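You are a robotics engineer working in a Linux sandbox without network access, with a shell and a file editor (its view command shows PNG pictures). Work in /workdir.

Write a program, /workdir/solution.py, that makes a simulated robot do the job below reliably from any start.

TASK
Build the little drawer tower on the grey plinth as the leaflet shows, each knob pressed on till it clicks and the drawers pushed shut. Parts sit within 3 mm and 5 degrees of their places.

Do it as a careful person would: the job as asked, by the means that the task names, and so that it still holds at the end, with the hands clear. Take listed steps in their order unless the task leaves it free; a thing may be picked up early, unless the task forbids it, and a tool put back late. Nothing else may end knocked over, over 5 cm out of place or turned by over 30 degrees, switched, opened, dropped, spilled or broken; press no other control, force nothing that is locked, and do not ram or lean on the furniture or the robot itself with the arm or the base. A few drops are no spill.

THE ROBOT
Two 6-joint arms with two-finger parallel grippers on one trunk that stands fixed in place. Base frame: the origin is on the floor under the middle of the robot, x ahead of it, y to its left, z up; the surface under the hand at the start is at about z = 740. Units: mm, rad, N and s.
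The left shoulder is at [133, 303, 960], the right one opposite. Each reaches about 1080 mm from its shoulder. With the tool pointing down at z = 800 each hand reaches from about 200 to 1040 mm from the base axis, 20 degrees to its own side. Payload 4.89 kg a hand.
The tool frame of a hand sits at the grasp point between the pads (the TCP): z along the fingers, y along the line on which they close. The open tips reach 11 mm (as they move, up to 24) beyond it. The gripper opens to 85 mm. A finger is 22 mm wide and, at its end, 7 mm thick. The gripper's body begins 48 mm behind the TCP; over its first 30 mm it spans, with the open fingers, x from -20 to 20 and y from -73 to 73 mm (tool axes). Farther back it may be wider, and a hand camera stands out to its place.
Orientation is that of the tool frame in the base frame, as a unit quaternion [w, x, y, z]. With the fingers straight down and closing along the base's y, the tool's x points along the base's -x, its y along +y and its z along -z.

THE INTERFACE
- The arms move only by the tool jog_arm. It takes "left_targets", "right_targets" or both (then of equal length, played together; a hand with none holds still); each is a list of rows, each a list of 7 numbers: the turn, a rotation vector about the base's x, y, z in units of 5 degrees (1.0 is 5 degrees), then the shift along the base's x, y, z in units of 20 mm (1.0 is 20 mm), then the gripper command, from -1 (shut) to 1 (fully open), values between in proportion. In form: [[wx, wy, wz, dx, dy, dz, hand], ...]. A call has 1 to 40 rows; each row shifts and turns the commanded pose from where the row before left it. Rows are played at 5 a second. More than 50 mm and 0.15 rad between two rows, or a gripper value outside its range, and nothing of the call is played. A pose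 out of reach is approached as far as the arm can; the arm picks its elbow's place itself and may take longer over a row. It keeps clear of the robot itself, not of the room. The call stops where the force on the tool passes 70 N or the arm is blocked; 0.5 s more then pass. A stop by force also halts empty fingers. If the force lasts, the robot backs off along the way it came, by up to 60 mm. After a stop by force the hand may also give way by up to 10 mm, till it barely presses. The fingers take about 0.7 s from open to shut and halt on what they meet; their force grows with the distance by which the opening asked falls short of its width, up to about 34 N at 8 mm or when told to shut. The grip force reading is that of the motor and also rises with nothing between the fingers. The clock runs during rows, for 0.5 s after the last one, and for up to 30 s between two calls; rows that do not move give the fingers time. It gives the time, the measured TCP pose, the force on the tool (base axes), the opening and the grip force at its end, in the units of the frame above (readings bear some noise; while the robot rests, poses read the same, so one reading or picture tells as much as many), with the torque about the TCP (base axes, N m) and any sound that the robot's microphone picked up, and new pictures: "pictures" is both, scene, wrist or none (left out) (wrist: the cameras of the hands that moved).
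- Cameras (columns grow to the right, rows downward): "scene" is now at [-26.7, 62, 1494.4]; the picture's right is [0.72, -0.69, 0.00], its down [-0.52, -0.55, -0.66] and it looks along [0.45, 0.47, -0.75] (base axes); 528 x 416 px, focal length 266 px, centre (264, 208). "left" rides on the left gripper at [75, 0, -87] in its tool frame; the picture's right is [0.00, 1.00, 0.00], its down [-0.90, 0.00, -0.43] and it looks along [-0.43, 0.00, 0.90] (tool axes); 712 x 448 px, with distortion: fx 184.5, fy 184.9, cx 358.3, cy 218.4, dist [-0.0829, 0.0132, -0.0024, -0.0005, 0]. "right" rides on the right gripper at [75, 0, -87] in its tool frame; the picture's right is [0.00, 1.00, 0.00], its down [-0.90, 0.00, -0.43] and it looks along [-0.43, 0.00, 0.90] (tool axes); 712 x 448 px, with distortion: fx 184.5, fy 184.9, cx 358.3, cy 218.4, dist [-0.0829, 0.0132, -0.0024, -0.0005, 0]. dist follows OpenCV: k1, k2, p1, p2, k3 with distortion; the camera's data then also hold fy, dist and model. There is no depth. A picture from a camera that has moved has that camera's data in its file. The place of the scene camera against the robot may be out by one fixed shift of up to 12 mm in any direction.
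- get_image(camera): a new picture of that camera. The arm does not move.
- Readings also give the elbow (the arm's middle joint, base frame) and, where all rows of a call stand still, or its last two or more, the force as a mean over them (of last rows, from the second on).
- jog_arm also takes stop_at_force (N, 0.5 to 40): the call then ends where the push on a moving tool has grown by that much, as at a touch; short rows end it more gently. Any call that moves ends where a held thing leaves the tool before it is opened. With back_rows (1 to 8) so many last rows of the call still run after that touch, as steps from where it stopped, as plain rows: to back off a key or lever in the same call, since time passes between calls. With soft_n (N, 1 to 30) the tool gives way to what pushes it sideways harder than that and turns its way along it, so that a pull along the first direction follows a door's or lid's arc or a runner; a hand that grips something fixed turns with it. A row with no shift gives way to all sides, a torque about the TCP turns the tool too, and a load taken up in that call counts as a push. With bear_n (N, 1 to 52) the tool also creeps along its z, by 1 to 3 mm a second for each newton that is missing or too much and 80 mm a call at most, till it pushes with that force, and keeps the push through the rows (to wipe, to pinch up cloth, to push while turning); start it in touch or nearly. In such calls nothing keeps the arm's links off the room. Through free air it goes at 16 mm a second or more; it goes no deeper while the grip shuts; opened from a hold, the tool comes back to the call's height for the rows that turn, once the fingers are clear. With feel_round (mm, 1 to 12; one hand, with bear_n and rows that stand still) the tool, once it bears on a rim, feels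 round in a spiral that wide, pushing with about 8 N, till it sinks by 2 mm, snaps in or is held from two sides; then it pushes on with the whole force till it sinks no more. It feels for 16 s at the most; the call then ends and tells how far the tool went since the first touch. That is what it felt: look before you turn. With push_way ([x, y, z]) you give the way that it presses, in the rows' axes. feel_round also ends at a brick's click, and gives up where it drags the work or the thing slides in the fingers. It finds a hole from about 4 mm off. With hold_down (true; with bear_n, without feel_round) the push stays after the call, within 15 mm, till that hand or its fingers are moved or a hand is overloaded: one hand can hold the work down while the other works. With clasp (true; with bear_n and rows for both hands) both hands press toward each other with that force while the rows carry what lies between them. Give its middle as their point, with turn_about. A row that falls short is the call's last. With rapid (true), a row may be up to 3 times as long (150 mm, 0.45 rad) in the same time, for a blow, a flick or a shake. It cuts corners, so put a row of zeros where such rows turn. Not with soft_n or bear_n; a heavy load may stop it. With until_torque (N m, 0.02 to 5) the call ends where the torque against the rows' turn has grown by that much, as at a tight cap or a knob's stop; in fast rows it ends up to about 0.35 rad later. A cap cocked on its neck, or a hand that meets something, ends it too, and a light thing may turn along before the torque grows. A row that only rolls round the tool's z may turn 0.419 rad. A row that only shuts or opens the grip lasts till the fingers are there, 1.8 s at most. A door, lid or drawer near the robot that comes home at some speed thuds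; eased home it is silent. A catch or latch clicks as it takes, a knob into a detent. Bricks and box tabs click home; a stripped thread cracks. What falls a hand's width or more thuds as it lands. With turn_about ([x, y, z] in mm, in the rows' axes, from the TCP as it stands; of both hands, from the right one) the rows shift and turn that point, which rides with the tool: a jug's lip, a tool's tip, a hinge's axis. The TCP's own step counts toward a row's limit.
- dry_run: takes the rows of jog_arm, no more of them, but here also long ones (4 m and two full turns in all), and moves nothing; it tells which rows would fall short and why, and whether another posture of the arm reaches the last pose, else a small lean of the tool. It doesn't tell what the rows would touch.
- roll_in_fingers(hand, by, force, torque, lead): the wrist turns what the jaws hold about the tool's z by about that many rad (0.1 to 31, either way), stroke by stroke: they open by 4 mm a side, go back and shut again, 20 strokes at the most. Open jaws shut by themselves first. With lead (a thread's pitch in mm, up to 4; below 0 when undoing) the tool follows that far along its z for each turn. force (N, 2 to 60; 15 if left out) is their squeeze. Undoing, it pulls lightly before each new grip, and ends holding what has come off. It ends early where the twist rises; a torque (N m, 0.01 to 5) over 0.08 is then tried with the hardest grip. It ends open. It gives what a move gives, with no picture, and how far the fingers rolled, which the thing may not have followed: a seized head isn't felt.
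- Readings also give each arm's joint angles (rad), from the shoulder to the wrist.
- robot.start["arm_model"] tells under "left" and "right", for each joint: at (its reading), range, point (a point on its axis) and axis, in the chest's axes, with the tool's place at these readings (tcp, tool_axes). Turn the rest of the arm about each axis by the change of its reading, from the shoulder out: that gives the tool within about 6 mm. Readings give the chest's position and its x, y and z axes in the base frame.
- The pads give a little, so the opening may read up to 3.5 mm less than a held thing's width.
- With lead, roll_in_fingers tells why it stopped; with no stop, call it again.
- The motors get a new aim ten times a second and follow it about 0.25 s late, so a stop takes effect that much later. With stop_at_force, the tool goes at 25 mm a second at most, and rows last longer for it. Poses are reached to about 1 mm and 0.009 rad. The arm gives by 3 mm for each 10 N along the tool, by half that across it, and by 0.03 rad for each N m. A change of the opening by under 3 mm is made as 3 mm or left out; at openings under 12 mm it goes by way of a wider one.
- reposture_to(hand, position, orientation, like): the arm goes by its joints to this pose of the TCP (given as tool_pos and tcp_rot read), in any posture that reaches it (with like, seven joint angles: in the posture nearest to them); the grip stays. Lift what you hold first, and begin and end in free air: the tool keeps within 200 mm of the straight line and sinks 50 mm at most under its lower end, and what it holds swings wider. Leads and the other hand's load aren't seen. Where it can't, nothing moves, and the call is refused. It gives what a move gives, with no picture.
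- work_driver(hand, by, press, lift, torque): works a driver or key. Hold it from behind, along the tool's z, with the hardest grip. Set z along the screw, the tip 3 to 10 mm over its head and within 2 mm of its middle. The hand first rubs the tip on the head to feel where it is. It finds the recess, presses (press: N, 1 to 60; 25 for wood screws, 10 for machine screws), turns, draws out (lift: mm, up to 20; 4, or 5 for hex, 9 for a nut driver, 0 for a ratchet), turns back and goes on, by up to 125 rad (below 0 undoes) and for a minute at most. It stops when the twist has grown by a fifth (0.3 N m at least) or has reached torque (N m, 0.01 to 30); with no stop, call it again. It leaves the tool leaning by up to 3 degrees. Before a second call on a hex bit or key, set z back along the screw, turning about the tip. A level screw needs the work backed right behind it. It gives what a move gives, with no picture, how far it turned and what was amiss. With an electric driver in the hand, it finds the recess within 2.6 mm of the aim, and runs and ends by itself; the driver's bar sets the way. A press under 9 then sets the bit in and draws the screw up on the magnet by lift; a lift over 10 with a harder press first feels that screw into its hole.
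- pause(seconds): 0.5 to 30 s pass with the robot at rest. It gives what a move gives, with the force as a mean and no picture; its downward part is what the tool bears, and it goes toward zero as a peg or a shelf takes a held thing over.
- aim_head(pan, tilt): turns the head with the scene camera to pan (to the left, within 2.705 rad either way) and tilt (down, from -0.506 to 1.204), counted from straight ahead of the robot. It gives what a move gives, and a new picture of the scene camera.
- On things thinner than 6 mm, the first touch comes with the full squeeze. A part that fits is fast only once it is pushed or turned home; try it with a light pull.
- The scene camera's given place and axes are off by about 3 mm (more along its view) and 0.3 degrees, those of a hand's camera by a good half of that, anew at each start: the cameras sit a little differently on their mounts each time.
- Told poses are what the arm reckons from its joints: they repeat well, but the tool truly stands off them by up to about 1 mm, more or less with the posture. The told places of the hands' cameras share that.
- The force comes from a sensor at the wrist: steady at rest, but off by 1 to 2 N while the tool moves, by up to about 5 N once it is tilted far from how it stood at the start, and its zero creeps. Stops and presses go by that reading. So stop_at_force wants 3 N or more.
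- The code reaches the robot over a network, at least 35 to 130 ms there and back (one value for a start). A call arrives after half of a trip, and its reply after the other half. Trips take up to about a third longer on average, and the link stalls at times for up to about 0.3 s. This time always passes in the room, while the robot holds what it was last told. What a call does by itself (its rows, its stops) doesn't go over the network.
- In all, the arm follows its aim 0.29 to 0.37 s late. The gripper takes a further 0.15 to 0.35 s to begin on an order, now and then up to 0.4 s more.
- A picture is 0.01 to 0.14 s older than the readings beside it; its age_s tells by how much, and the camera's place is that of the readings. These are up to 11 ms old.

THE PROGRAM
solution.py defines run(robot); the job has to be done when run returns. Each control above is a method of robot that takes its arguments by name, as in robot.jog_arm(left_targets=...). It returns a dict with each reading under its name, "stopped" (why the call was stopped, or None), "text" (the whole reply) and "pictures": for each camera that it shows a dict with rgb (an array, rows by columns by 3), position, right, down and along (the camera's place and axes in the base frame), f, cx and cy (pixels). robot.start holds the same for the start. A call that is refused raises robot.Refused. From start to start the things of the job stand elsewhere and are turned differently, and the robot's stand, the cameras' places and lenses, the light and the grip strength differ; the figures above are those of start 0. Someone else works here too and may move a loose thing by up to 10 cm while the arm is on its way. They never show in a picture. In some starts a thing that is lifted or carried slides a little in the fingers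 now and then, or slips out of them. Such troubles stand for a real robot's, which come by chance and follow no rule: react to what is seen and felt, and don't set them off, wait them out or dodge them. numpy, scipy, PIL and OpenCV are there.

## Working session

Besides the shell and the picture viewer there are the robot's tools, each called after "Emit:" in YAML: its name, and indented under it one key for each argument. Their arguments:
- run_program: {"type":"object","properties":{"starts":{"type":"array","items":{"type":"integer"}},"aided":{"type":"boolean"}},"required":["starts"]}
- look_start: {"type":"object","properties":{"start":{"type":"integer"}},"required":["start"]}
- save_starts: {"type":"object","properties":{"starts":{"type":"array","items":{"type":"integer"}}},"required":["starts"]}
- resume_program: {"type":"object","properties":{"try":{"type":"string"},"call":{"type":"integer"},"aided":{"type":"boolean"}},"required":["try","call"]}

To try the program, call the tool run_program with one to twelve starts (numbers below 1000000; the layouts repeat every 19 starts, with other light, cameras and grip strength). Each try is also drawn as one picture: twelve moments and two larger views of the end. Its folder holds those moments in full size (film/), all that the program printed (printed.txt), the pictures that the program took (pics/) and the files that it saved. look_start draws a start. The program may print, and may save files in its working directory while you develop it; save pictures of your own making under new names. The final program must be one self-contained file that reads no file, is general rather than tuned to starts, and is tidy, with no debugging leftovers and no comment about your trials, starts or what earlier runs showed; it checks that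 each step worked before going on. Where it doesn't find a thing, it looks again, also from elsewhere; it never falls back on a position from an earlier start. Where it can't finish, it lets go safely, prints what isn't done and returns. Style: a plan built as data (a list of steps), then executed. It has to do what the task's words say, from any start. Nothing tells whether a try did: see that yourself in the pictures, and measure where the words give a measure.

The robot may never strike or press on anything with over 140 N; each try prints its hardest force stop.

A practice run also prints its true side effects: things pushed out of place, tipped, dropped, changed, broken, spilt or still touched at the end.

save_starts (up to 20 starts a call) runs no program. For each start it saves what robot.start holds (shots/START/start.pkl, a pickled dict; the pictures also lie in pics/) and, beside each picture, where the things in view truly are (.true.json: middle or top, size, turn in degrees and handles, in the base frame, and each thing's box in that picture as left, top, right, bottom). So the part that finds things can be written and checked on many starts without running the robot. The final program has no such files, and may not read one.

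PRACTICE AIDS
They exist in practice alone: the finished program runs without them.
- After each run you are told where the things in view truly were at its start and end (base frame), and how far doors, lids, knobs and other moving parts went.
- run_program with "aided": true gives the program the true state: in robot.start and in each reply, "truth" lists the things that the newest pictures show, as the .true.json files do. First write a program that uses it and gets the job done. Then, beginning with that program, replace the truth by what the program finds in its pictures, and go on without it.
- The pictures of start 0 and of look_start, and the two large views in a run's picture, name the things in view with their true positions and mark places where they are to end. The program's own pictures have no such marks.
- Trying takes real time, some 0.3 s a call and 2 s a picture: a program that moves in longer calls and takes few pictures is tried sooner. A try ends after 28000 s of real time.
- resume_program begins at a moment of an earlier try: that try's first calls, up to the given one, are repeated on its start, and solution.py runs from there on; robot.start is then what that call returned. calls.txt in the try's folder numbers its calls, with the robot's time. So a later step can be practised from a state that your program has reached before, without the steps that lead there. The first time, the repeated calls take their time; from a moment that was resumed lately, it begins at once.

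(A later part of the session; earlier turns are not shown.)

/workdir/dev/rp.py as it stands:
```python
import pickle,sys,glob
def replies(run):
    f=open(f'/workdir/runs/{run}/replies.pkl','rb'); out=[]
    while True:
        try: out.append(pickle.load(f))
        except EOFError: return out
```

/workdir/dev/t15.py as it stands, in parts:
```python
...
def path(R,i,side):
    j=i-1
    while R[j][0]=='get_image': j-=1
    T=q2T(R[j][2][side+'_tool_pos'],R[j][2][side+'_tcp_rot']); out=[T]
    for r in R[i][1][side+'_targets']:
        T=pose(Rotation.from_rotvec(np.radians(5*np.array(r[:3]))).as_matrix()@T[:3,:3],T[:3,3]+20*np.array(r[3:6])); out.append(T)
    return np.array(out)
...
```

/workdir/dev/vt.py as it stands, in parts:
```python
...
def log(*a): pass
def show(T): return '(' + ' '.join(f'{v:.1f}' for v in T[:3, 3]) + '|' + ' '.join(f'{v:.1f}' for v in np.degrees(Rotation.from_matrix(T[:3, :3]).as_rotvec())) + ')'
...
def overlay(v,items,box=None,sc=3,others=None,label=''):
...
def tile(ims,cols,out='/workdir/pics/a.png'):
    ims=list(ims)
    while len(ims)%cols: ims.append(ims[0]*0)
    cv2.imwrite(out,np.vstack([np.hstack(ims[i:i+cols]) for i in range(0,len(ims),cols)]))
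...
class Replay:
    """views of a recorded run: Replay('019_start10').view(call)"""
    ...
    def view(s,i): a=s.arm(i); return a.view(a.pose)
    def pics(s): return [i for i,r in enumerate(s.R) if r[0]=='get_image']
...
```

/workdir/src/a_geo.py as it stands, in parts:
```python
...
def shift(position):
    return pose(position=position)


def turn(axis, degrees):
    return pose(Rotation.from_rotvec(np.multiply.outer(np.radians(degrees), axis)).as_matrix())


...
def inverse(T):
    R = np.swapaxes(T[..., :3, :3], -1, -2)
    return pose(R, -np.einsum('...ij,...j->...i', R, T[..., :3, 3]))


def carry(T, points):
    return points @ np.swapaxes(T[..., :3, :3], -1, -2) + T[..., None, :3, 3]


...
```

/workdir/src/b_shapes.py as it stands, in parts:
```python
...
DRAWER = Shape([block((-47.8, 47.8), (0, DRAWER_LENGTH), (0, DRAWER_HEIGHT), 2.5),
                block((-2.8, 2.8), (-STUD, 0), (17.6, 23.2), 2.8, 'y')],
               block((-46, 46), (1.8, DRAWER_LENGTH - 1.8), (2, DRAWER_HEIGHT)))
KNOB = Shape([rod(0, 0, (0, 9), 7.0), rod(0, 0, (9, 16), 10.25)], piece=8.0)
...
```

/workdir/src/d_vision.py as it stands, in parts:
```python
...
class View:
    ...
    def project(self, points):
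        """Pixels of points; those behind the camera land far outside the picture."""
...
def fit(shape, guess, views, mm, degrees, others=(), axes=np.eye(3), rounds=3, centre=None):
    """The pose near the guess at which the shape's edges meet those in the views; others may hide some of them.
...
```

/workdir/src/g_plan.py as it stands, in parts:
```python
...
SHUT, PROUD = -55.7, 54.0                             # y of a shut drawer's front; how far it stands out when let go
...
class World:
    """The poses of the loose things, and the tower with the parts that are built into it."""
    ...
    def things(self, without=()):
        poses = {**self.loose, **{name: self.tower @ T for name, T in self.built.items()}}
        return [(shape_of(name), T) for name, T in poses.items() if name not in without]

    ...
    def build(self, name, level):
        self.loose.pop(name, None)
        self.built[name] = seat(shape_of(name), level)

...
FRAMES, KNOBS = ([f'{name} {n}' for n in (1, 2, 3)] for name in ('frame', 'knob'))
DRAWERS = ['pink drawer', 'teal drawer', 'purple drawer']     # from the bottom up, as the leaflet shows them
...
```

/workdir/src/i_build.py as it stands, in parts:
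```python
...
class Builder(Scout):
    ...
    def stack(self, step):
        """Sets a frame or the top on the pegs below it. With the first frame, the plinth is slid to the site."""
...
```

Emit:
run_program:
  starts: [200,201,202,203,204,205,206,207]

```text
start 200: the program ran to its end; ended at 660 s after 301 calls; force stops 0; side effects: none; picture: runs/029_start200/film.png
truly, at the start (base frame, mm): grey plinth middle [799.0, 64.0, 748.0], turned -126.0 degrees; tower frame middle [851.0, 265.0, 770.0], turned -135.0 degrees; little pink drawer middle [665.0, -72.0, 803.0], turned -144.0 degrees; tower frame middle [958.0, 372.0, 770.0], turned -135.0 degrees; little teal drawer middle [715.0, -141.0, 803.0], turned -144.0 degrees; tower frame middle [958.0, 157.0, 770.0], turned -135.0 degrees; little purple drawer middle [616.0, -3.0, 803.0], turned -144.0 degrees; tower top middle [1066.0, 265.0, 757.0], turned -135.0 degrees; drawer knob middle [539.0, -76.0, 752.0], turned 36.0 degrees; drawer knob middle [513.0, -213.0, 748.0], turned 33.0 degrees; drawer knob middle [610.0, -144.0, 752.0], turned 118.0 degrees; drawer tray middle [633.0, -95.0, 745.0], turned -144.0 degrees; frame tray middle [958.0, 265.0, 745.0], turned -135.0 degrees
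truly, at the end (base frame, mm): grey plinth middle [810.0, 59.0, 748.0], turned -125.0 degrees; tower frame middle [810.0, 59.0, 776.0], turned -125.0 degrees; little pink drawer middle [808.0, 61.0, 773.0], turned -125.0 degrees; tower frame middle [810.0, 59.0, 822.0], turned -125.0 degrees; little teal drawer middle [807.0, 61.0, 819.0], turned -125.0 degrees; tower frame middle [810.0, 59.0, 868.0], turned -125.0 degrees; little purple drawer middle [807.0, 61.0, 865.0], turned -125.0 degrees; tower top middle [810.0, 59.0, 901.0], turned -125.0 degrees; drawer knob middle [755.0, 97.0, 865.0], turned -125.0 degrees; drawer knob middle [756.0, 98.0, 773.0], turned 55.0 degrees; drawer knob middle [756.0, 97.0, 819.0], turned 55.0 degrees

start 201: the program ran to its end; ended at 694 s after 300 calls; force stops 0; side effects: none; picture: runs/029_start201/film.png
truly, at the start (base frame, mm): grey plinth middle [839.0, -9.0, 748.0], turned 140.0 degrees; tower frame middle [886.0, 230.0, 770.0], turned -135.0 degrees; little pink drawer middle [662.0, -103.0, 803.0], turned -146.0 degrees; tower frame middle [993.0, 337.0, 770.0], turned -135.0 degrees; little teal drawer middle [692.0, -192.0, 803.0], turned 40.0 degrees; tower frame middle [993.0, 122.0, 770.0], turned -135.0 degrees; little purple drawer middle [615.0, -32.0, 803.0], turned -146.0 degrees; tower top middle [1101.0, 230.0, 757.0], turned -135.0 degrees; drawer knob middle [536.0, -104.0, 752.0], turned 34.0 degrees; drawer knob middle [604.0, -168.0, 752.0], turned 72.0 degrees; drawer knob middle [614.0, -220.0, 752.0], turned 34.0 degrees; drawer tray middle [629.0, -125.0, 745.0], turned -146.0 degrees
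truly, at the end (base frame, mm): grey plinth middle [842.0, -11.0, 748.0], turned -149.0 degrees; tower frame middle [843.0, -11.0, 776.0], turned -149.0 degrees; little pink drawer middle [841.0, -8.0, 773.0], turned -149.0 degrees; tower frame middle [843.0, -12.0, 868.0], turned -149.0 degrees; little teal drawer middle [841.0, -9.0, 819.0], turned -149.0 degrees; tower frame middle [843.0, -12.0, 822.0], turned -149.0 degrees; little purple drawer middle [841.0, -9.0, 865.0], turned -149.0 degrees; tower top middle [842.0, -12.0, 901.0], turned -149.0 degrees; drawer knob middle [808.0, 46.0, 773.0], turned -149.0 degrees; drawer knob middle [809.0, 46.0, 819.0], turned -150.0 degrees; drawer knob middle [809.0, 45.0, 865.0], turned -149.0 degrees

start 202: the program ran to its end; ended at 648 s after 316 calls; force stops 0; side effects: none; picture: runs/029_start202/film.png
truly, at the start (base frame, mm): grey plinth middle [868.0, 97.0, 748.0], turned -28.0 degrees; tower frame middle [877.0, 364.0, 770.0], turned -137.0 degrees; little pink drawer middle [676.0, 17.0, 803.0], turned -136.0 degrees; tower frame middle [989.0, 467.0, 770.0], turned -137.0 degrees; little teal drawer middle [735.0, -44.0, 803.0], turned -136.0 degrees; tower frame middle [979.0, 252.0, 770.0], turned -137.0 degrees; little purple drawer middle [618.0, 79.0, 803.0], turned -136.0 degrees; tower top middle [1091.0, 355.0, 757.0], turned -137.0 degrees; drawer knob middle [552.0, -4.0, 752.0], turned 44.0 degrees; drawer knob middle [620.0, -33.0, 752.0], turned 89.0 degrees; drawer knob middle [612.0, -117.0, 753.0], turned 153.0 degrees; drawer tray middle [647.0, -10.0, 745.0], turned -136.0 degrees
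truly, at the end (base frame, mm): grey plinth middle [876.0, 104.0, 748.0], turned -39.0 degrees; tower frame middle [876.0, 104.0, 776.0], turned -39.0 degrees; little pink drawer middle [874.0, 101.0, 773.0], turned -38.0 degrees; tower frame middle [876.0, 105.0, 868.0], turned -39.0 degrees; little teal drawer middle [874.0, 101.0, 819.0], turned -39.0 degrees; tower frame middle [876.0, 104.0, 822.0], turned -39.0 degrees; little purple drawer middle [874.0, 102.0, 865.0], turned -39.0 degrees; tower top middle [876.0, 104.0, 901.0], turned 141.0 degrees; drawer knob middle [835.0, 52.0, 819.0], turned 141.0 degrees

start 203: the program ran to its end; ended at 878 s after 381 calls; force stops 0; side effects: none; picture: runs/029_start203/film.png
truly, at the start (base frame, mm): grey plinth middle [814.0, 69.0, 748.0], turned 62.0 degrees; tower frame middle [890.0, 267.0, 770.0], turned -134.0 degrees; little pink drawer middle [654.0, -15.0, 803.0], turned -132.0 degrees; tower frame middle [997.0, 375.0, 770.0], turned -134.0 degrees; little teal drawer middle [803.0, -139.0, 799.0], turned 35.0 degrees; tower frame middle [999.0, 160.0, 770.0], turned -134.0 degrees; little purple drawer middle [590.0, 42.0, 803.0], turned -132.0 degrees; tower top middle [1105.0, 269.0, 757.0], turned -134.0 degrees; drawer knob middle [531.0, -46.0, 752.0], turned 48.0 degrees; drawer knob middle [517.0, -156.0, 748.0], turned 88.0 degrees; drawer knob middle [567.0, -201.0, 748.0], turned -92.0 degrees; drawer tray middle [627.0, -45.0, 745.0], turned -132.0 degrees
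truly, at the end (base frame, mm): grey plinth middle [823.0, 59.0, 748.0], turned 38.0 degrees; tower frame middle [823.0, 58.0, 776.0], turned -142.0 degrees; little pink drawer middle [821.0, 61.0, 773.0], turned -142.0 degrees; tower frame middle [824.0, 58.0, 822.0], turned -142.0 degrees; little teal drawer middle [821.0, 61.0, 819.0], turned -142.0 degrees; tower frame middle [824.0, 58.0, 868.0], turned -142.0 degrees; little purple drawer middle [822.0, 61.0, 865.0], turned -142.0 degrees; tower top middle [823.0, 58.0, 901.0], turned -142.0 degrees; drawer knob middle [783.0, 111.0, 865.0], turned 38.0 degrees; drawer knob middle [783.0, 111.0, 773.0], turned 38.0 degrees; drawer knob middle [783.0, 111.0, 819.0], turned 38.0 degrees

start 204: the program ran to its end; ended at 666 s after 285 calls; force stops 0; side effects: none; picture: runs/029_start204/film.png
truly, at the start (base frame, mm): grey plinth middle [834.0, 111.0, 748.0], turned 148.0 degrees; tower frame middle [890.0, 347.0, 770.0], turned -135.0 degrees; little pink drawer middle [676.0, 22.0, 803.0], turned -138.0 degrees; tower frame middle [998.0, 455.0, 770.0], turned -135.0 degrees; little teal drawer middle [706.0, -61.0, 803.0], turned -89.0 degrees; tower frame middle [998.0, 240.0, 770.0], turned -135.0 degrees; little purple drawer middle [618.0, 85.0, 803.0], turned -138.0 degrees; tower top middle [1105.0, 347.0, 757.0], turned -135.0 degrees; drawer knob middle [551.0, 3.0, 752.0], turned 42.0 degrees; drawer knob middle [577.0, -135.0, 748.0], turned 100.0 degrees; drawer knob middle [586.0, -19.0, 752.0], turned -128.0 degrees; drawer tray middle [646.0, -5.0, 745.0], turned -138.0 degrees; frame tray middle [998.0, 347.0, 745.0], turned -135.0 degrees
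truly, at the end (base frame, mm): grey plinth middle [838.0, 117.0, 748.0], turned 158.0 degrees; tower frame middle [838.0, 117.0, 776.0], turned -22.0 degrees; little pink drawer middle [836.0, 114.0, 773.0], turned -22.0 degrees; tower frame middle [838.0, 118.0, 822.0], turned -22.0 degrees; little teal drawer middle [836.0, 114.0, 819.0], turned -22.0 degrees; tower frame middle [838.0, 118.0, 868.0], turned -22.0 degrees; little purple drawer middle [836.0, 115.0, 865.0], turned -22.0 degrees; tower top middle [838.0, 118.0, 901.0], turned 158.0 degrees

start 205: the program ran to its end; ended at 632 s after 290 calls; force stops 0; side effects: none; picture: runs/029_start205/film.png
truly, at the start (base frame, mm): grey plinth middle [809.0, -4.0, 748.0], turned -119.0 degrees; tower frame middle [882.0, 221.0, 770.0], turned -138.0 degrees; little pink drawer middle [619.0, -74.0, 803.0], turned -135.0 degrees; tower frame middle [995.0, 323.0, 770.0], turned -138.0 degrees; little teal drawer middle [679.0, -134.0, 803.0], turned -135.0 degrees; tower frame middle [984.0, 108.0, 770.0], turned -138.0 degrees; little purple drawer middle [559.0, -14.0, 803.0], turned -135.0 degrees; tower top middle [1097.0, 210.0, 757.0], turned -138.0 degrees; drawer knob middle [495.0, -99.0, 752.0], turned 45.0 degrees; drawer knob middle [518.0, -223.0, 748.0], turned -133.0 degrees; drawer knob middle [573.0, -254.0, 750.0], turned 50.0 degrees; drawer tray middle [590.0, -103.0, 745.0], turned -135.0 degrees
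truly, at the end (base frame, mm): grey plinth middle [816.0, 32.0, 748.0], turned -117.0 degrees; tower frame middle [817.0, 32.0, 776.0], turned -117.0 degrees; little pink drawer middle [813.0, 34.0, 773.0], turned -118.0 degrees; tower frame middle [817.0, 32.0, 868.0], turned -117.0 degrees; little teal drawer middle [814.0, 34.0, 819.0], turned -117.0 degrees; tower frame middle [817.0, 32.0, 822.0], turned -117.0 degrees; little purple drawer middle [813.0, 34.0, 865.0], turned -118.0 degrees; tower top middle [816.0, 32.0, 901.0], turned -117.0 degrees; drawer knob middle [758.0, 63.0, 819.0], turned 63.0 degrees; drawer knob middle [757.0, 63.0, 773.0], turned 62.0 degrees; drawer knob middle [757.0, 63.0, 865.0], turned 62.0 degrees

start 206: the program ran to its end; ended at 652 s after 303 calls; force stops 0; side effects: none; picture: runs/029_start206/film.png
truly, at the start (base frame, mm): grey plinth middle [442.0, 582.0, 748.0], turned 165.0 degrees; tower frame middle [384.0, 782.0, 770.0], turned -93.0 degrees; little pink drawer middle [452.0, 393.0, 803.0], turned -102.0 degrees; tower frame middle [391.0, 933.0, 770.0], turned -93.0 degrees; little teal drawer middle [630.0, 279.0, 799.0], turned -105.0 degrees; tower frame middle [535.0, 774.0, 770.0], turned -93.0 degrees; little purple drawer middle [369.0, 411.0, 803.0], turned -102.0 degrees; tower top middle [543.0, 926.0, 757.0], turned -93.0 degrees; drawer knob middle [361.0, 305.0, 752.0], turned 78.0 degrees; drawer knob middle [455.0, 269.0, 752.0], turned 98.0 degrees; drawer knob middle [405.0, 265.0, 752.0], turned 177.0 degrees; drawer tray middle [443.0, 354.0, 745.0], turned -102.0 degrees; frame tray middle [463.0, 854.0, 745.0], turned -93.0 degrees
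truly, at the end (base frame, mm): grey plinth middle [608.0, 509.0, 748.0], turned 164.0 degrees; tower frame middle [608.0, 510.0, 822.0], turned -16.0 degrees; little pink drawer middle [608.0, 506.0, 773.0], turned -16.0 degrees; tower frame middle [608.0, 511.0, 868.0], turned -16.0 degrees; little teal drawer middle [607.0, 507.0, 819.0], turned -16.0 degrees; tower frame middle [608.0, 510.0, 776.0], turned -16.0 degrees; little purple drawer middle [608.0, 507.0, 865.0], turned -16.0 degrees; tower top middle [608.0, 510.0, 901.0], turned 164.0 degrees; drawer knob middle [590.0, 446.0, 819.0], turned 164.0 degrees; drawer knob middle [590.0, 447.0, 865.0], turned -16.0 degrees

start 207: the program ran to its end; ended at 631 s after 279 calls; force stops 0; side effects: none; picture: runs/029_start207/film.png
truly, at the start (base frame, mm): grey plinth middle [790.0, 111.0, 748.0], turned -22.0 degrees; tower frame middle [886.0, 300.0, 770.0], turned -135.0 degrees; little pink drawer middle [669.0, -28.0, 803.0], turned -134.0 degrees; tower frame middle [994.0, 408.0, 770.0], turned -135.0 degrees; little teal drawer middle [730.0, -87.0, 803.0], turned -134.0 degrees; tower frame middle [994.0, 193.0, 770.0], turned -135.0 degrees; little purple drawer middle [608.0, 31.0, 803.0], turned -134.0 degrees; tower top middle [1101.0, 300.0, 757.0], turned -135.0 degrees; drawer knob middle [545.0, -54.0, 752.0], turned 46.0 degrees; drawer knob middle [601.0, -136.0, 752.0], turned -37.0 degrees; drawer knob middle [649.0, -119.0, 752.0], turned 143.0 degrees; drawer tray middle [641.0, -57.0, 745.0], turned -134.0 degrees; leaflet middle [989.0, -258.0, 873.0], turned -128.0 degrees
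truly, at the end (base frame, mm): grey plinth middle [793.0, 115.0, 748.0], turned 1.0 degrees; tower frame middle [794.0, 116.0, 776.0], turned 1.0 degrees; little pink drawer middle [793.0, 112.0, 773.0], turned 1.0 degrees; tower frame middle [794.0, 116.0, 868.0], turned 1.0 degrees; little teal drawer middle [794.0, 112.0, 819.0], turned 2.0 degrees; tower frame middle [794.0, 116.0, 822.0], turned 1.0 degrees; little purple drawer middle [795.0, 113.0, 865.0], turned 1.0 degrees; tower top middle [794.0, 116.0, 901.0], turned -179.0 degrees
```

```bash
cd /workdir; for s in 200 201 202 203 204 205 206 207; do echo "== $s $(cat runs/029_start$s/printed.txt | head -3 | tr '\n' ' ') clicks $(grep -c -E '(pressed|felt round).*True' runs/029_start$s/log.txt)"; grep -E "SETBACK|SLID|thud" runs/029_start$s/log.txt | cut -c1-110; done; ls runs/029_start204 runs/029_start204/film
```

```text
== 200  clicks 3
SETBACK 271 the teal drawer is not shut
SETBACK 276 the teal drawer is not shut
SETBACK 281 the teal drawer is not shut
SETBACK 286 the teal drawer is not shut
SETBACK 293 the pink drawer is not shut
== 201  clicks 3
SETBACK 202 the fingers did not get hold of the knob 1
== 202  clicks 3
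SETBACK 68 the frame 2 did not go into its place
SETBACK 159 the pink drawer did not go into its place
SETBACK 167 the pink drawer did not go into its place
SETBACK 175 the pink drawer did not go into its place
== 203  clicks 3
SETBACK 97 the top is not where it was
   SLID 0.51 0.57 (0.7 0.3 0.4|1.1 -0.2 0.1)
   SLID 0.57 0.62 (-0.4 0.1 -1.1|0.2 -1.0 -0.0)
SETBACK 168 the purple drawer did not go into its place
SETBACK 176 the purple drawer did not go into its place
SETBACK 184 the purple drawer did not go into its place
SETBACK 199 the purple drawer did not go into its place
   SLID 0.39 0.57 (-1.5 0.0 3.7|-0.0 0.3 0.1)
   SLID 0.58 0.71 (-0.9 0.0 -1.5|0.1 0.6 -0.5)
   SLID 0.51 0.61 (-0.2 0.3 1.0|1.2 1.2 0.0)
SETBACK 252 the teal drawer did not go into its place
   SLID 0.62 0.68 (-0.2 -0.5 1.6|-1.3 -0.6 -0.5)
SETBACK 260 the teal drawer did not go into its place
SETBACK 268 the teal drawer did not go into its place
   SLID 0.36 0.50 (1.0 -0.0 0.8|0.0 0.0 0.0)
== 204  clicks 3
   SLID 0.37 0.46 (-0.6 -0.1 4.0|0.0 1.3 0.1)
   SLID 0.29 0.49 (0.6 0.0 3.1|-0.0 1.0 0.1)
   SLID 0.39 0.61 (0.7 0.1 2.2|-0.2 -4.1 -0.0)
   SLID 0.62 0.69 (-0.6 0.0 -1.1|0.2 1.5 -0.1)
   SLID 0.47 0.53 (-1.8 0.0 0.9|-0.1 5.5 0.1)
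   SLID 0.65 0.76 (0.1 0.0 0.3|-0.1 -1.4 0.1)
   SLID 0.55 0.66 (-0.7 -0.0 -0.4|0.0 1.4 0.0)
   SLID 0.42 0.75 (-1.2 0.0 -0.9|-0.0 0.0 -0.0)
== 205  clicks 3
   SLID 0.50 0.58 (1.3 0.5 -2.8|1.9 -0.5 1.2)
   SLID 0.47 0.56 (0.1 0.0 -0.4|-0.0 -1.2 0.1)
SETBACK 178 the purple drawer did not go into its place
== 206  clicks 3
SETBACK 176 the purple drawer did not go into its place
   SLID 0.56 0.61 (-0.3 0.0 -1.4|0.0 -0.8 0.1)
SETBACK 184 the purple drawer did not go into its place
SETBACK 192 the purple drawer did not go into its place
   SLID 0.27 0.82 (1.6 -0.0 1.2|0.0 0.0 0.0)
== 207  clicks 3
SETBACK 34 the frame 1 is not where it was
runs/029_start204:
calls.txt
film
film.png
log.txt
pics
printed.txt
replies.pkl
solution.py

runs/029_start204/film:
00_0s.png
01_26s.png
02_59s.png
03_111s.png
04_137s.png
05_177s.png
06_215s.png
07_274s.png
08_343s.png
09_430s.png
10_547s.png
11_666s.png
```

```bash
cd /workdir; cat > dev/ends.py <<'E'
import sys,glob,cv2,numpy as np,os
ims=[]
for d in sorted(glob.glob('/workdir/runs/'+sys.argv[1])):
    ps=sorted(glob.glob(d+'/pics/*.png'),key=lambda p:int(os.path.basename(p).split('_')[0]))
    im=cv2.imread(ps[-1]); im=cv2.resize(im[20:380,136:576],(440,360)); cv2.putText(im,d.split('start')[-1],(5,25),0,.8,(0,0,255),2); ims.append(im)
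while len(ims)%4: ims.append(ims[0]*0)
cv2.imwrite('/workdir/pics/a.png',np.vstack([np.hstack(ims[i:i+4]) for i in range(0,len(ims),4)]))
E
python dev/ends.py '029_*'; tail -50 runs/029_start200/log.txt | cut -c1-140
```

```text
   check purple drawer 0.91 8 (-0.0 -0.2 0.1|-0.0 -0.1 0.0)
   ready (0.0 -0.2 11.0|0.1 -0.0 0.1)
      #262 stopped in row 13 (left hand): force's l | heard: snap
   pressed (0.2 -0.1 0.4|0.2 -0.0 -0.0) [-1.2  1.8 -0.5] True
   tower 0.65 0.65 169 change (-0.7 0.9 -0.1|-0.2 -0.0 0.3)  
   check knob 3 0.55 7 (-0.1 0.0 0.1|-0.0 -0.1 -0.0)
   colour 0.99
STEP push shut teal drawer 1 teal drawer # 267
   vantage -0.58 [110.  55.  45.   0.] # 269
   tower 0.57 0.57 203 change (-0.5 -0.2 -0.4|-0.1 0.1 -0.2)  
   check teal drawer 0.79 23 (1.6 -2.9 0.4|-0.5 0.1 0.3)
SETBACK 271 the teal drawer is not shut
      #273 stopped in row 18 (left hand): force's l | 
   pushed 3.6 [-0.4  0.3 -0.8]
   vantage -0.51 [ 0.  0. 45.  0.] # 274
   tower 0.67 0.67 135 change (0.6 0.7 1.0|0.3 -0.0 0.2)  
   check teal drawer 0.83 18 (1.2 -1.5 0.3|-0.3 0.0 0.1)
SETBACK 276 the teal drawer is not shut
      #278 stopped in row 18 (left hand): force's l | 
   pushed 2.3 [-0.7  1.1 -1.1]
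   vantage -0.54 [ 0.  0. 45.  0.] # 279
   tower 0.67 0.67 135 change (-0.2 1.5 0.0|0.0 -0.1 -0.1)  
   check teal drawer 0.91 18 (1.2 -3.0 0.2|-0.2 0.0 0.1)
SETBACK 281 the teal drawer is not shut
      #283 stopped in row 18 (left hand): force's l | 
   pushed 3.0 [-0.4  1.1 -0.8]
   vantage -0.55 [-110.   55.    0.    0.] # 284
   tower 0.53 0.53 183 change (0.7 1.9 -0.4|0.1 -0.2 -0.1)  
   check teal drawer 0.89 18 (0.1 -3.9 0.5|-0.6 -0.0 0.1)
SETBACK 286 the teal drawer is not shut
      #288 stopped in row 18 (left hand): force's l | 
   pushed 3.5 [-0.1  1.1 -0.5]
   vantage -0.53 [ 0.  0. 45. 20.] # 289
   tower 0.66 0.66 144 change (-1.3 0.9 0.2|-0.0 0.3 0.4)  
   check teal drawer 0.91 20 (0.8 -0.8 0.1|-0.1 0.2 0.1)
STEP push shut pink drawer 0 pink drawer # 291
   vantage -0.59 [110.  55.  45.   0.] # 291
   tower 0.54 0.53 176 change (0.7 0.1 -0.3|-0.2 -0.2 -0.8)  
   check pink drawer 0.83 23 (1.6 -3.2 0.5|-0.5 0.2 0.6)
SETBACK 293 the pink drawer is not shut
      #295 stopped in row 18 (left hand): force's l | 
   pushed 3.1 [ 0.1  0.9 -0.6]
   vantage -0.56 [110.  55.  45.   0.] # 296
   tower 0.51 0.50 165 change (-0.0 2.9 0.2|0.2 0.0 -0.1)  
   check pink drawer 0.79 24 (-0.4 -1.0 0.2|-0.2 0.0 -0.2)
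STEP push shut purple drawer 2 purple drawer # 298
   vantage -0.72 [  0. 110.  90.   0.] # 298
   tower 0.56 0.56 211 change (-0.5 0.3 -0.8|0.0 0.1 0.4)  
   check purple drawer 0.87 20 (-0.3 -1.1 0.4|-0.5 0.0 -0.1)
calls 301 cpu 64
```

View /workdir/pics/a.png

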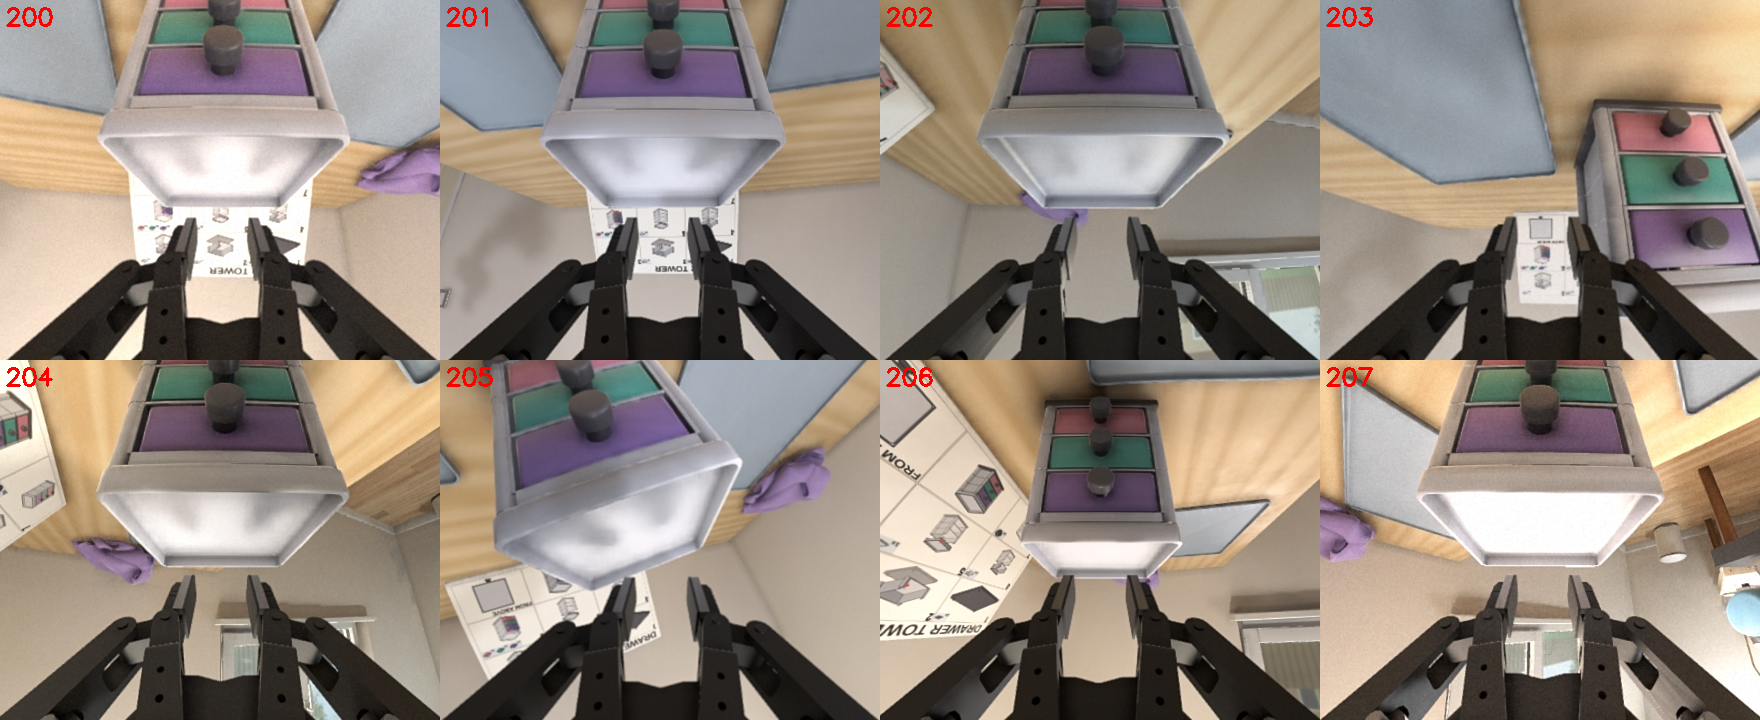

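```bash
cd /workdir; cat > dev/t41.py <<'E'
exec(open('/workdir/dev/vt.py').read())
r=Replay('029_start200'); ims=[]
w=World(); w.built['plinth']=np.eye(4)
for l,n in enumerate(FRAMES+['top']): w.build(n,l)
for l,n in enumerate(DRAWERS): w.build(n,l)
for l,n in enumerate(KNOBS): w.build(n,l)
w.tower=shift((810,59,740))@turn(Z,-125)
for p in [p for p in r.pics() if p>267]:
    v=r.view(p); shape=w.stack(DRAWERS+KNOBS)
    f=fit(shape,w.tower,[v],(9,9,.8),(.15,.15,4),w.things(['plinth','top']+FRAMES)); T=f.pose
    out=[]
    for l,n in enumerate(DRAWERS):
        oth=[(s,T@inverse(w.tower)@P) for s,P in w.things([n])]
        g=fit(DRAWER,T@w.built[n],[v],(0.7,4,0.05),0.3,oth,T[:3,:3])
        k=fit(KNOB,T@w.built[KNOBS[l]],[v],(0.7,4,0.3),0.3,[(s,T@inverse(w.tower)@P) for s,P in w.things([KNOBS[l]])],T[:3,:3])
        out.append((round((inverse(T)@g.pose)[1,3]-SHUT,1),round((inverse(T)@k.pose)[1,3]-SHUT,1)))
    print(p,show(inverse(w.tower)@T),round(f.support,2),np.array(out).ravel())
    c=np.clip(v.project(carry(T,np.array([[0,-56,79.]])))[0],[110,80],[600,368]).astype(int)
    ims.append(overlay(v,[],box=tuple(np.r_[c-[110,80],c+[110,80]]),sc=2,label=p))
tile(ims,4)
E
OMP_NUM_THREADS=1 python dev/t41.py
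```

```text
271 (0.5 -6.8 -0.1|-0.1 0.2 -0.0) 0.66 [-2.3 -1.9 -2.9 -1.6 -1.9 -1.3]
276 (1.3 -6.1 1.0|0.1 0.0 0.0) 0.73 [-2.4 -1.6 -2.1 -0.5 -0.1 -2. ]
281 (0.8 -4.6 1.0|0.2 0.1 0.2) 0.74 [-2.1 -1.5 -3.3  0.1 -0.1 -0.1]
286 (1.6 -2.6 0.6|0.3 -0.1 -0.2) 0.6 [-1.4 -1.2 -5.  -1.4 -2.3 -2.7]
291 (2.4 0.4 -0.8|-0.3 -0.1 -0.8) 0.72 [-3.1 -2.7 -2.  -1.4 -0.9 -1.3]
293 (0.7 -1.4 0.4|0.1 -0.0 -0.2) 0.61 [-3.3 -2.2 -2.2 -1.6 -2.2 -2.8]
298 (0.6 1.6 0.5|0.3 -0.1 -0.4) 0.59 [-2.1 -1.8 -0.9 -1.6 -2.3 -2.6]
300 (0.6 1.5 -0.1|0.3 -0.1 -0.4) 0.62 [-1.3  0.2 -0.6 -0.9 -1.1 -1.2]
```

View /workdir/pics/a.png

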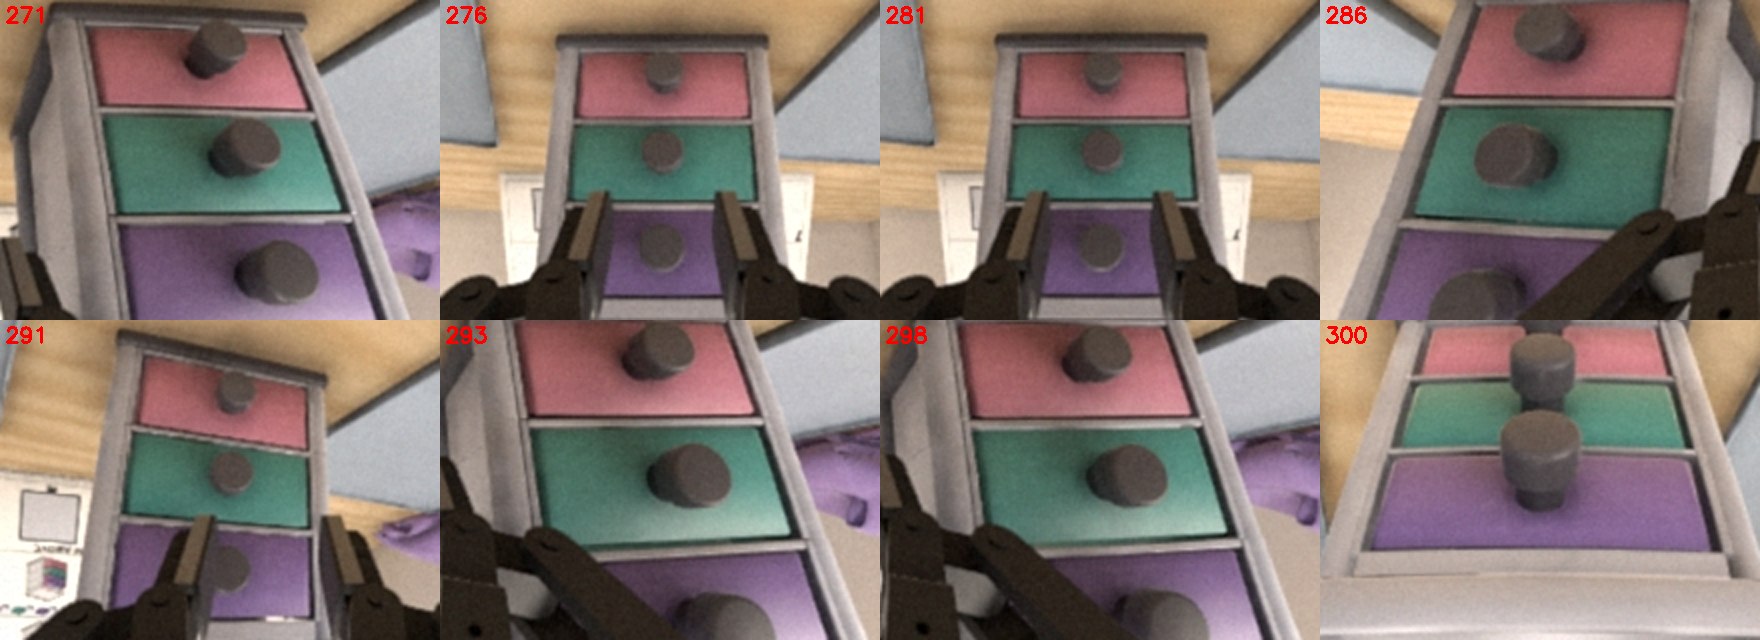

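```bash
cd /workdir; cat > dev/t42.py <<'E'
import glob,re,sys
for f in sorted(glob.glob('/workdir/runs/'+sys.argv[1]+'/log.txt')):
    L=open(f).read().split('STEP '); out=[]
    for b in L:
        if not b.startswith('slide in'): continue
        ls=b.split('\n'); s=''; side=''
        for i,l in enumerate(ls):
            if l.startswith('  take'): side=l.split()[3][0]; s+=' T'+side
            if l.startswith('   ready'):
                nxt=ls[i+1:i+6]; m=re.search(r'stopped in row (\d+)',nxt[0])
                if m and 'SETBACK' in nxt[1]: s+=' a'+m[1]
                elif any(x.startswith('   in ') and not x.startswith('   in hand') for x in nxt):
                    x=[x for x in nxt if x.startswith('   in ') and not x.startswith('   in hand')][0]; s+=' ok' if float(x.split()[1])<12 else ' b'+x.split()[1]
                else: s+=' v'
        out.append(ls[0].split()[2][:4]+s)
    print(f.split('/')[-2],' | '.join(out))
E
python dev/t42.py '02[6-9]_*'
```

```text
026_start39 teal Tl ok | pink Tl ok | purp Tl ok
026_start40 teal Tr Tr ok | pink Tr ok | purp Tl ok
026_start41 teal Tl Tl ok | pink Tr ok | purp Tr a6 ok
026_start44 teal Tr ok | pink Tr a6 a5 ok | purp Tl ok
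026_start49 teal Tl ok | pink Tr ok | purp Tr ok
026_start53 teal Tr ok | pink Tr ok | purp Tr ok
026_start54 teal Tl ok | pink Tl ok | purp Tl ok
026_start65 teal Tl Tl a5 ok | pink Tr ok | purp Tr ok
027_start57 teal Tl ok | pink Tl a4 ok | purp Tl a5 ok
027_start61 teal Tl b16.2 ok | pink Tl b41.2 b25.7 a8 ok | purp Tl ok
027_start66 teal Tl ok | pink Tl ok | purp Tl ok
027_start67 teal Tr ok | pink Tr ok | purp Tr a6 a7 ok
027_start69 teal Tr a5 ok | pink Tr ok | purp Tr ok
027_start70 pink Tr ok | purp Tr ok | teal Tl ok
027_start74 teal Tr a6 ok | pink Tr ok | purp Tr a6 a5 ok
027_start75 teal Tr Tl ok | pink Tr ok | purp Tr a6 a6 ok
028_start41 teal Tr Tr a4 ok | pink Tr Tl ok | purp
028_start42 teal Tl ok | pink Tl ok | purp Tl Tl Tl a5 a6 ok
028_start45 teal Tl Tr a6 a7 ok | pink Tr Tr a5 a5 a4 ok | purp Tr ok
028_start47 teal | pink | purp
028_start50 teal Tr Tr a5 ok | pink Tr a4 a4 a4 Tr Tl ok | purp Tl ok
028_start54 teal Tl ok | pink Tl Tr ok | purp Tl ok
029_start200 teal Tr ok | pink Tr ok | purp Tr ok
029_start201 teal Tl ok | pink Tr ok | purp Tr ok
029_start202 teal Tr ok | pink Tr a4 a3 a4 ok | purp Tr ok
029_start203 pink Tr ok | purp Tr a6 a5 a6 a5 Tl ok | teal Tl a6 a5 a5 ok
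029_start204 teal Tl Tr ok | pink Tr ok | purp Tr ok
029_start205 teal Tr ok | pink Tr ok | purp Tr a6 ok
029_start206 teal Tl ok | pink Tl ok | purp Tl a6 a6 a6 ok
029_start207 teal Tr ok | pink Tr ok | purp Tr ok
```

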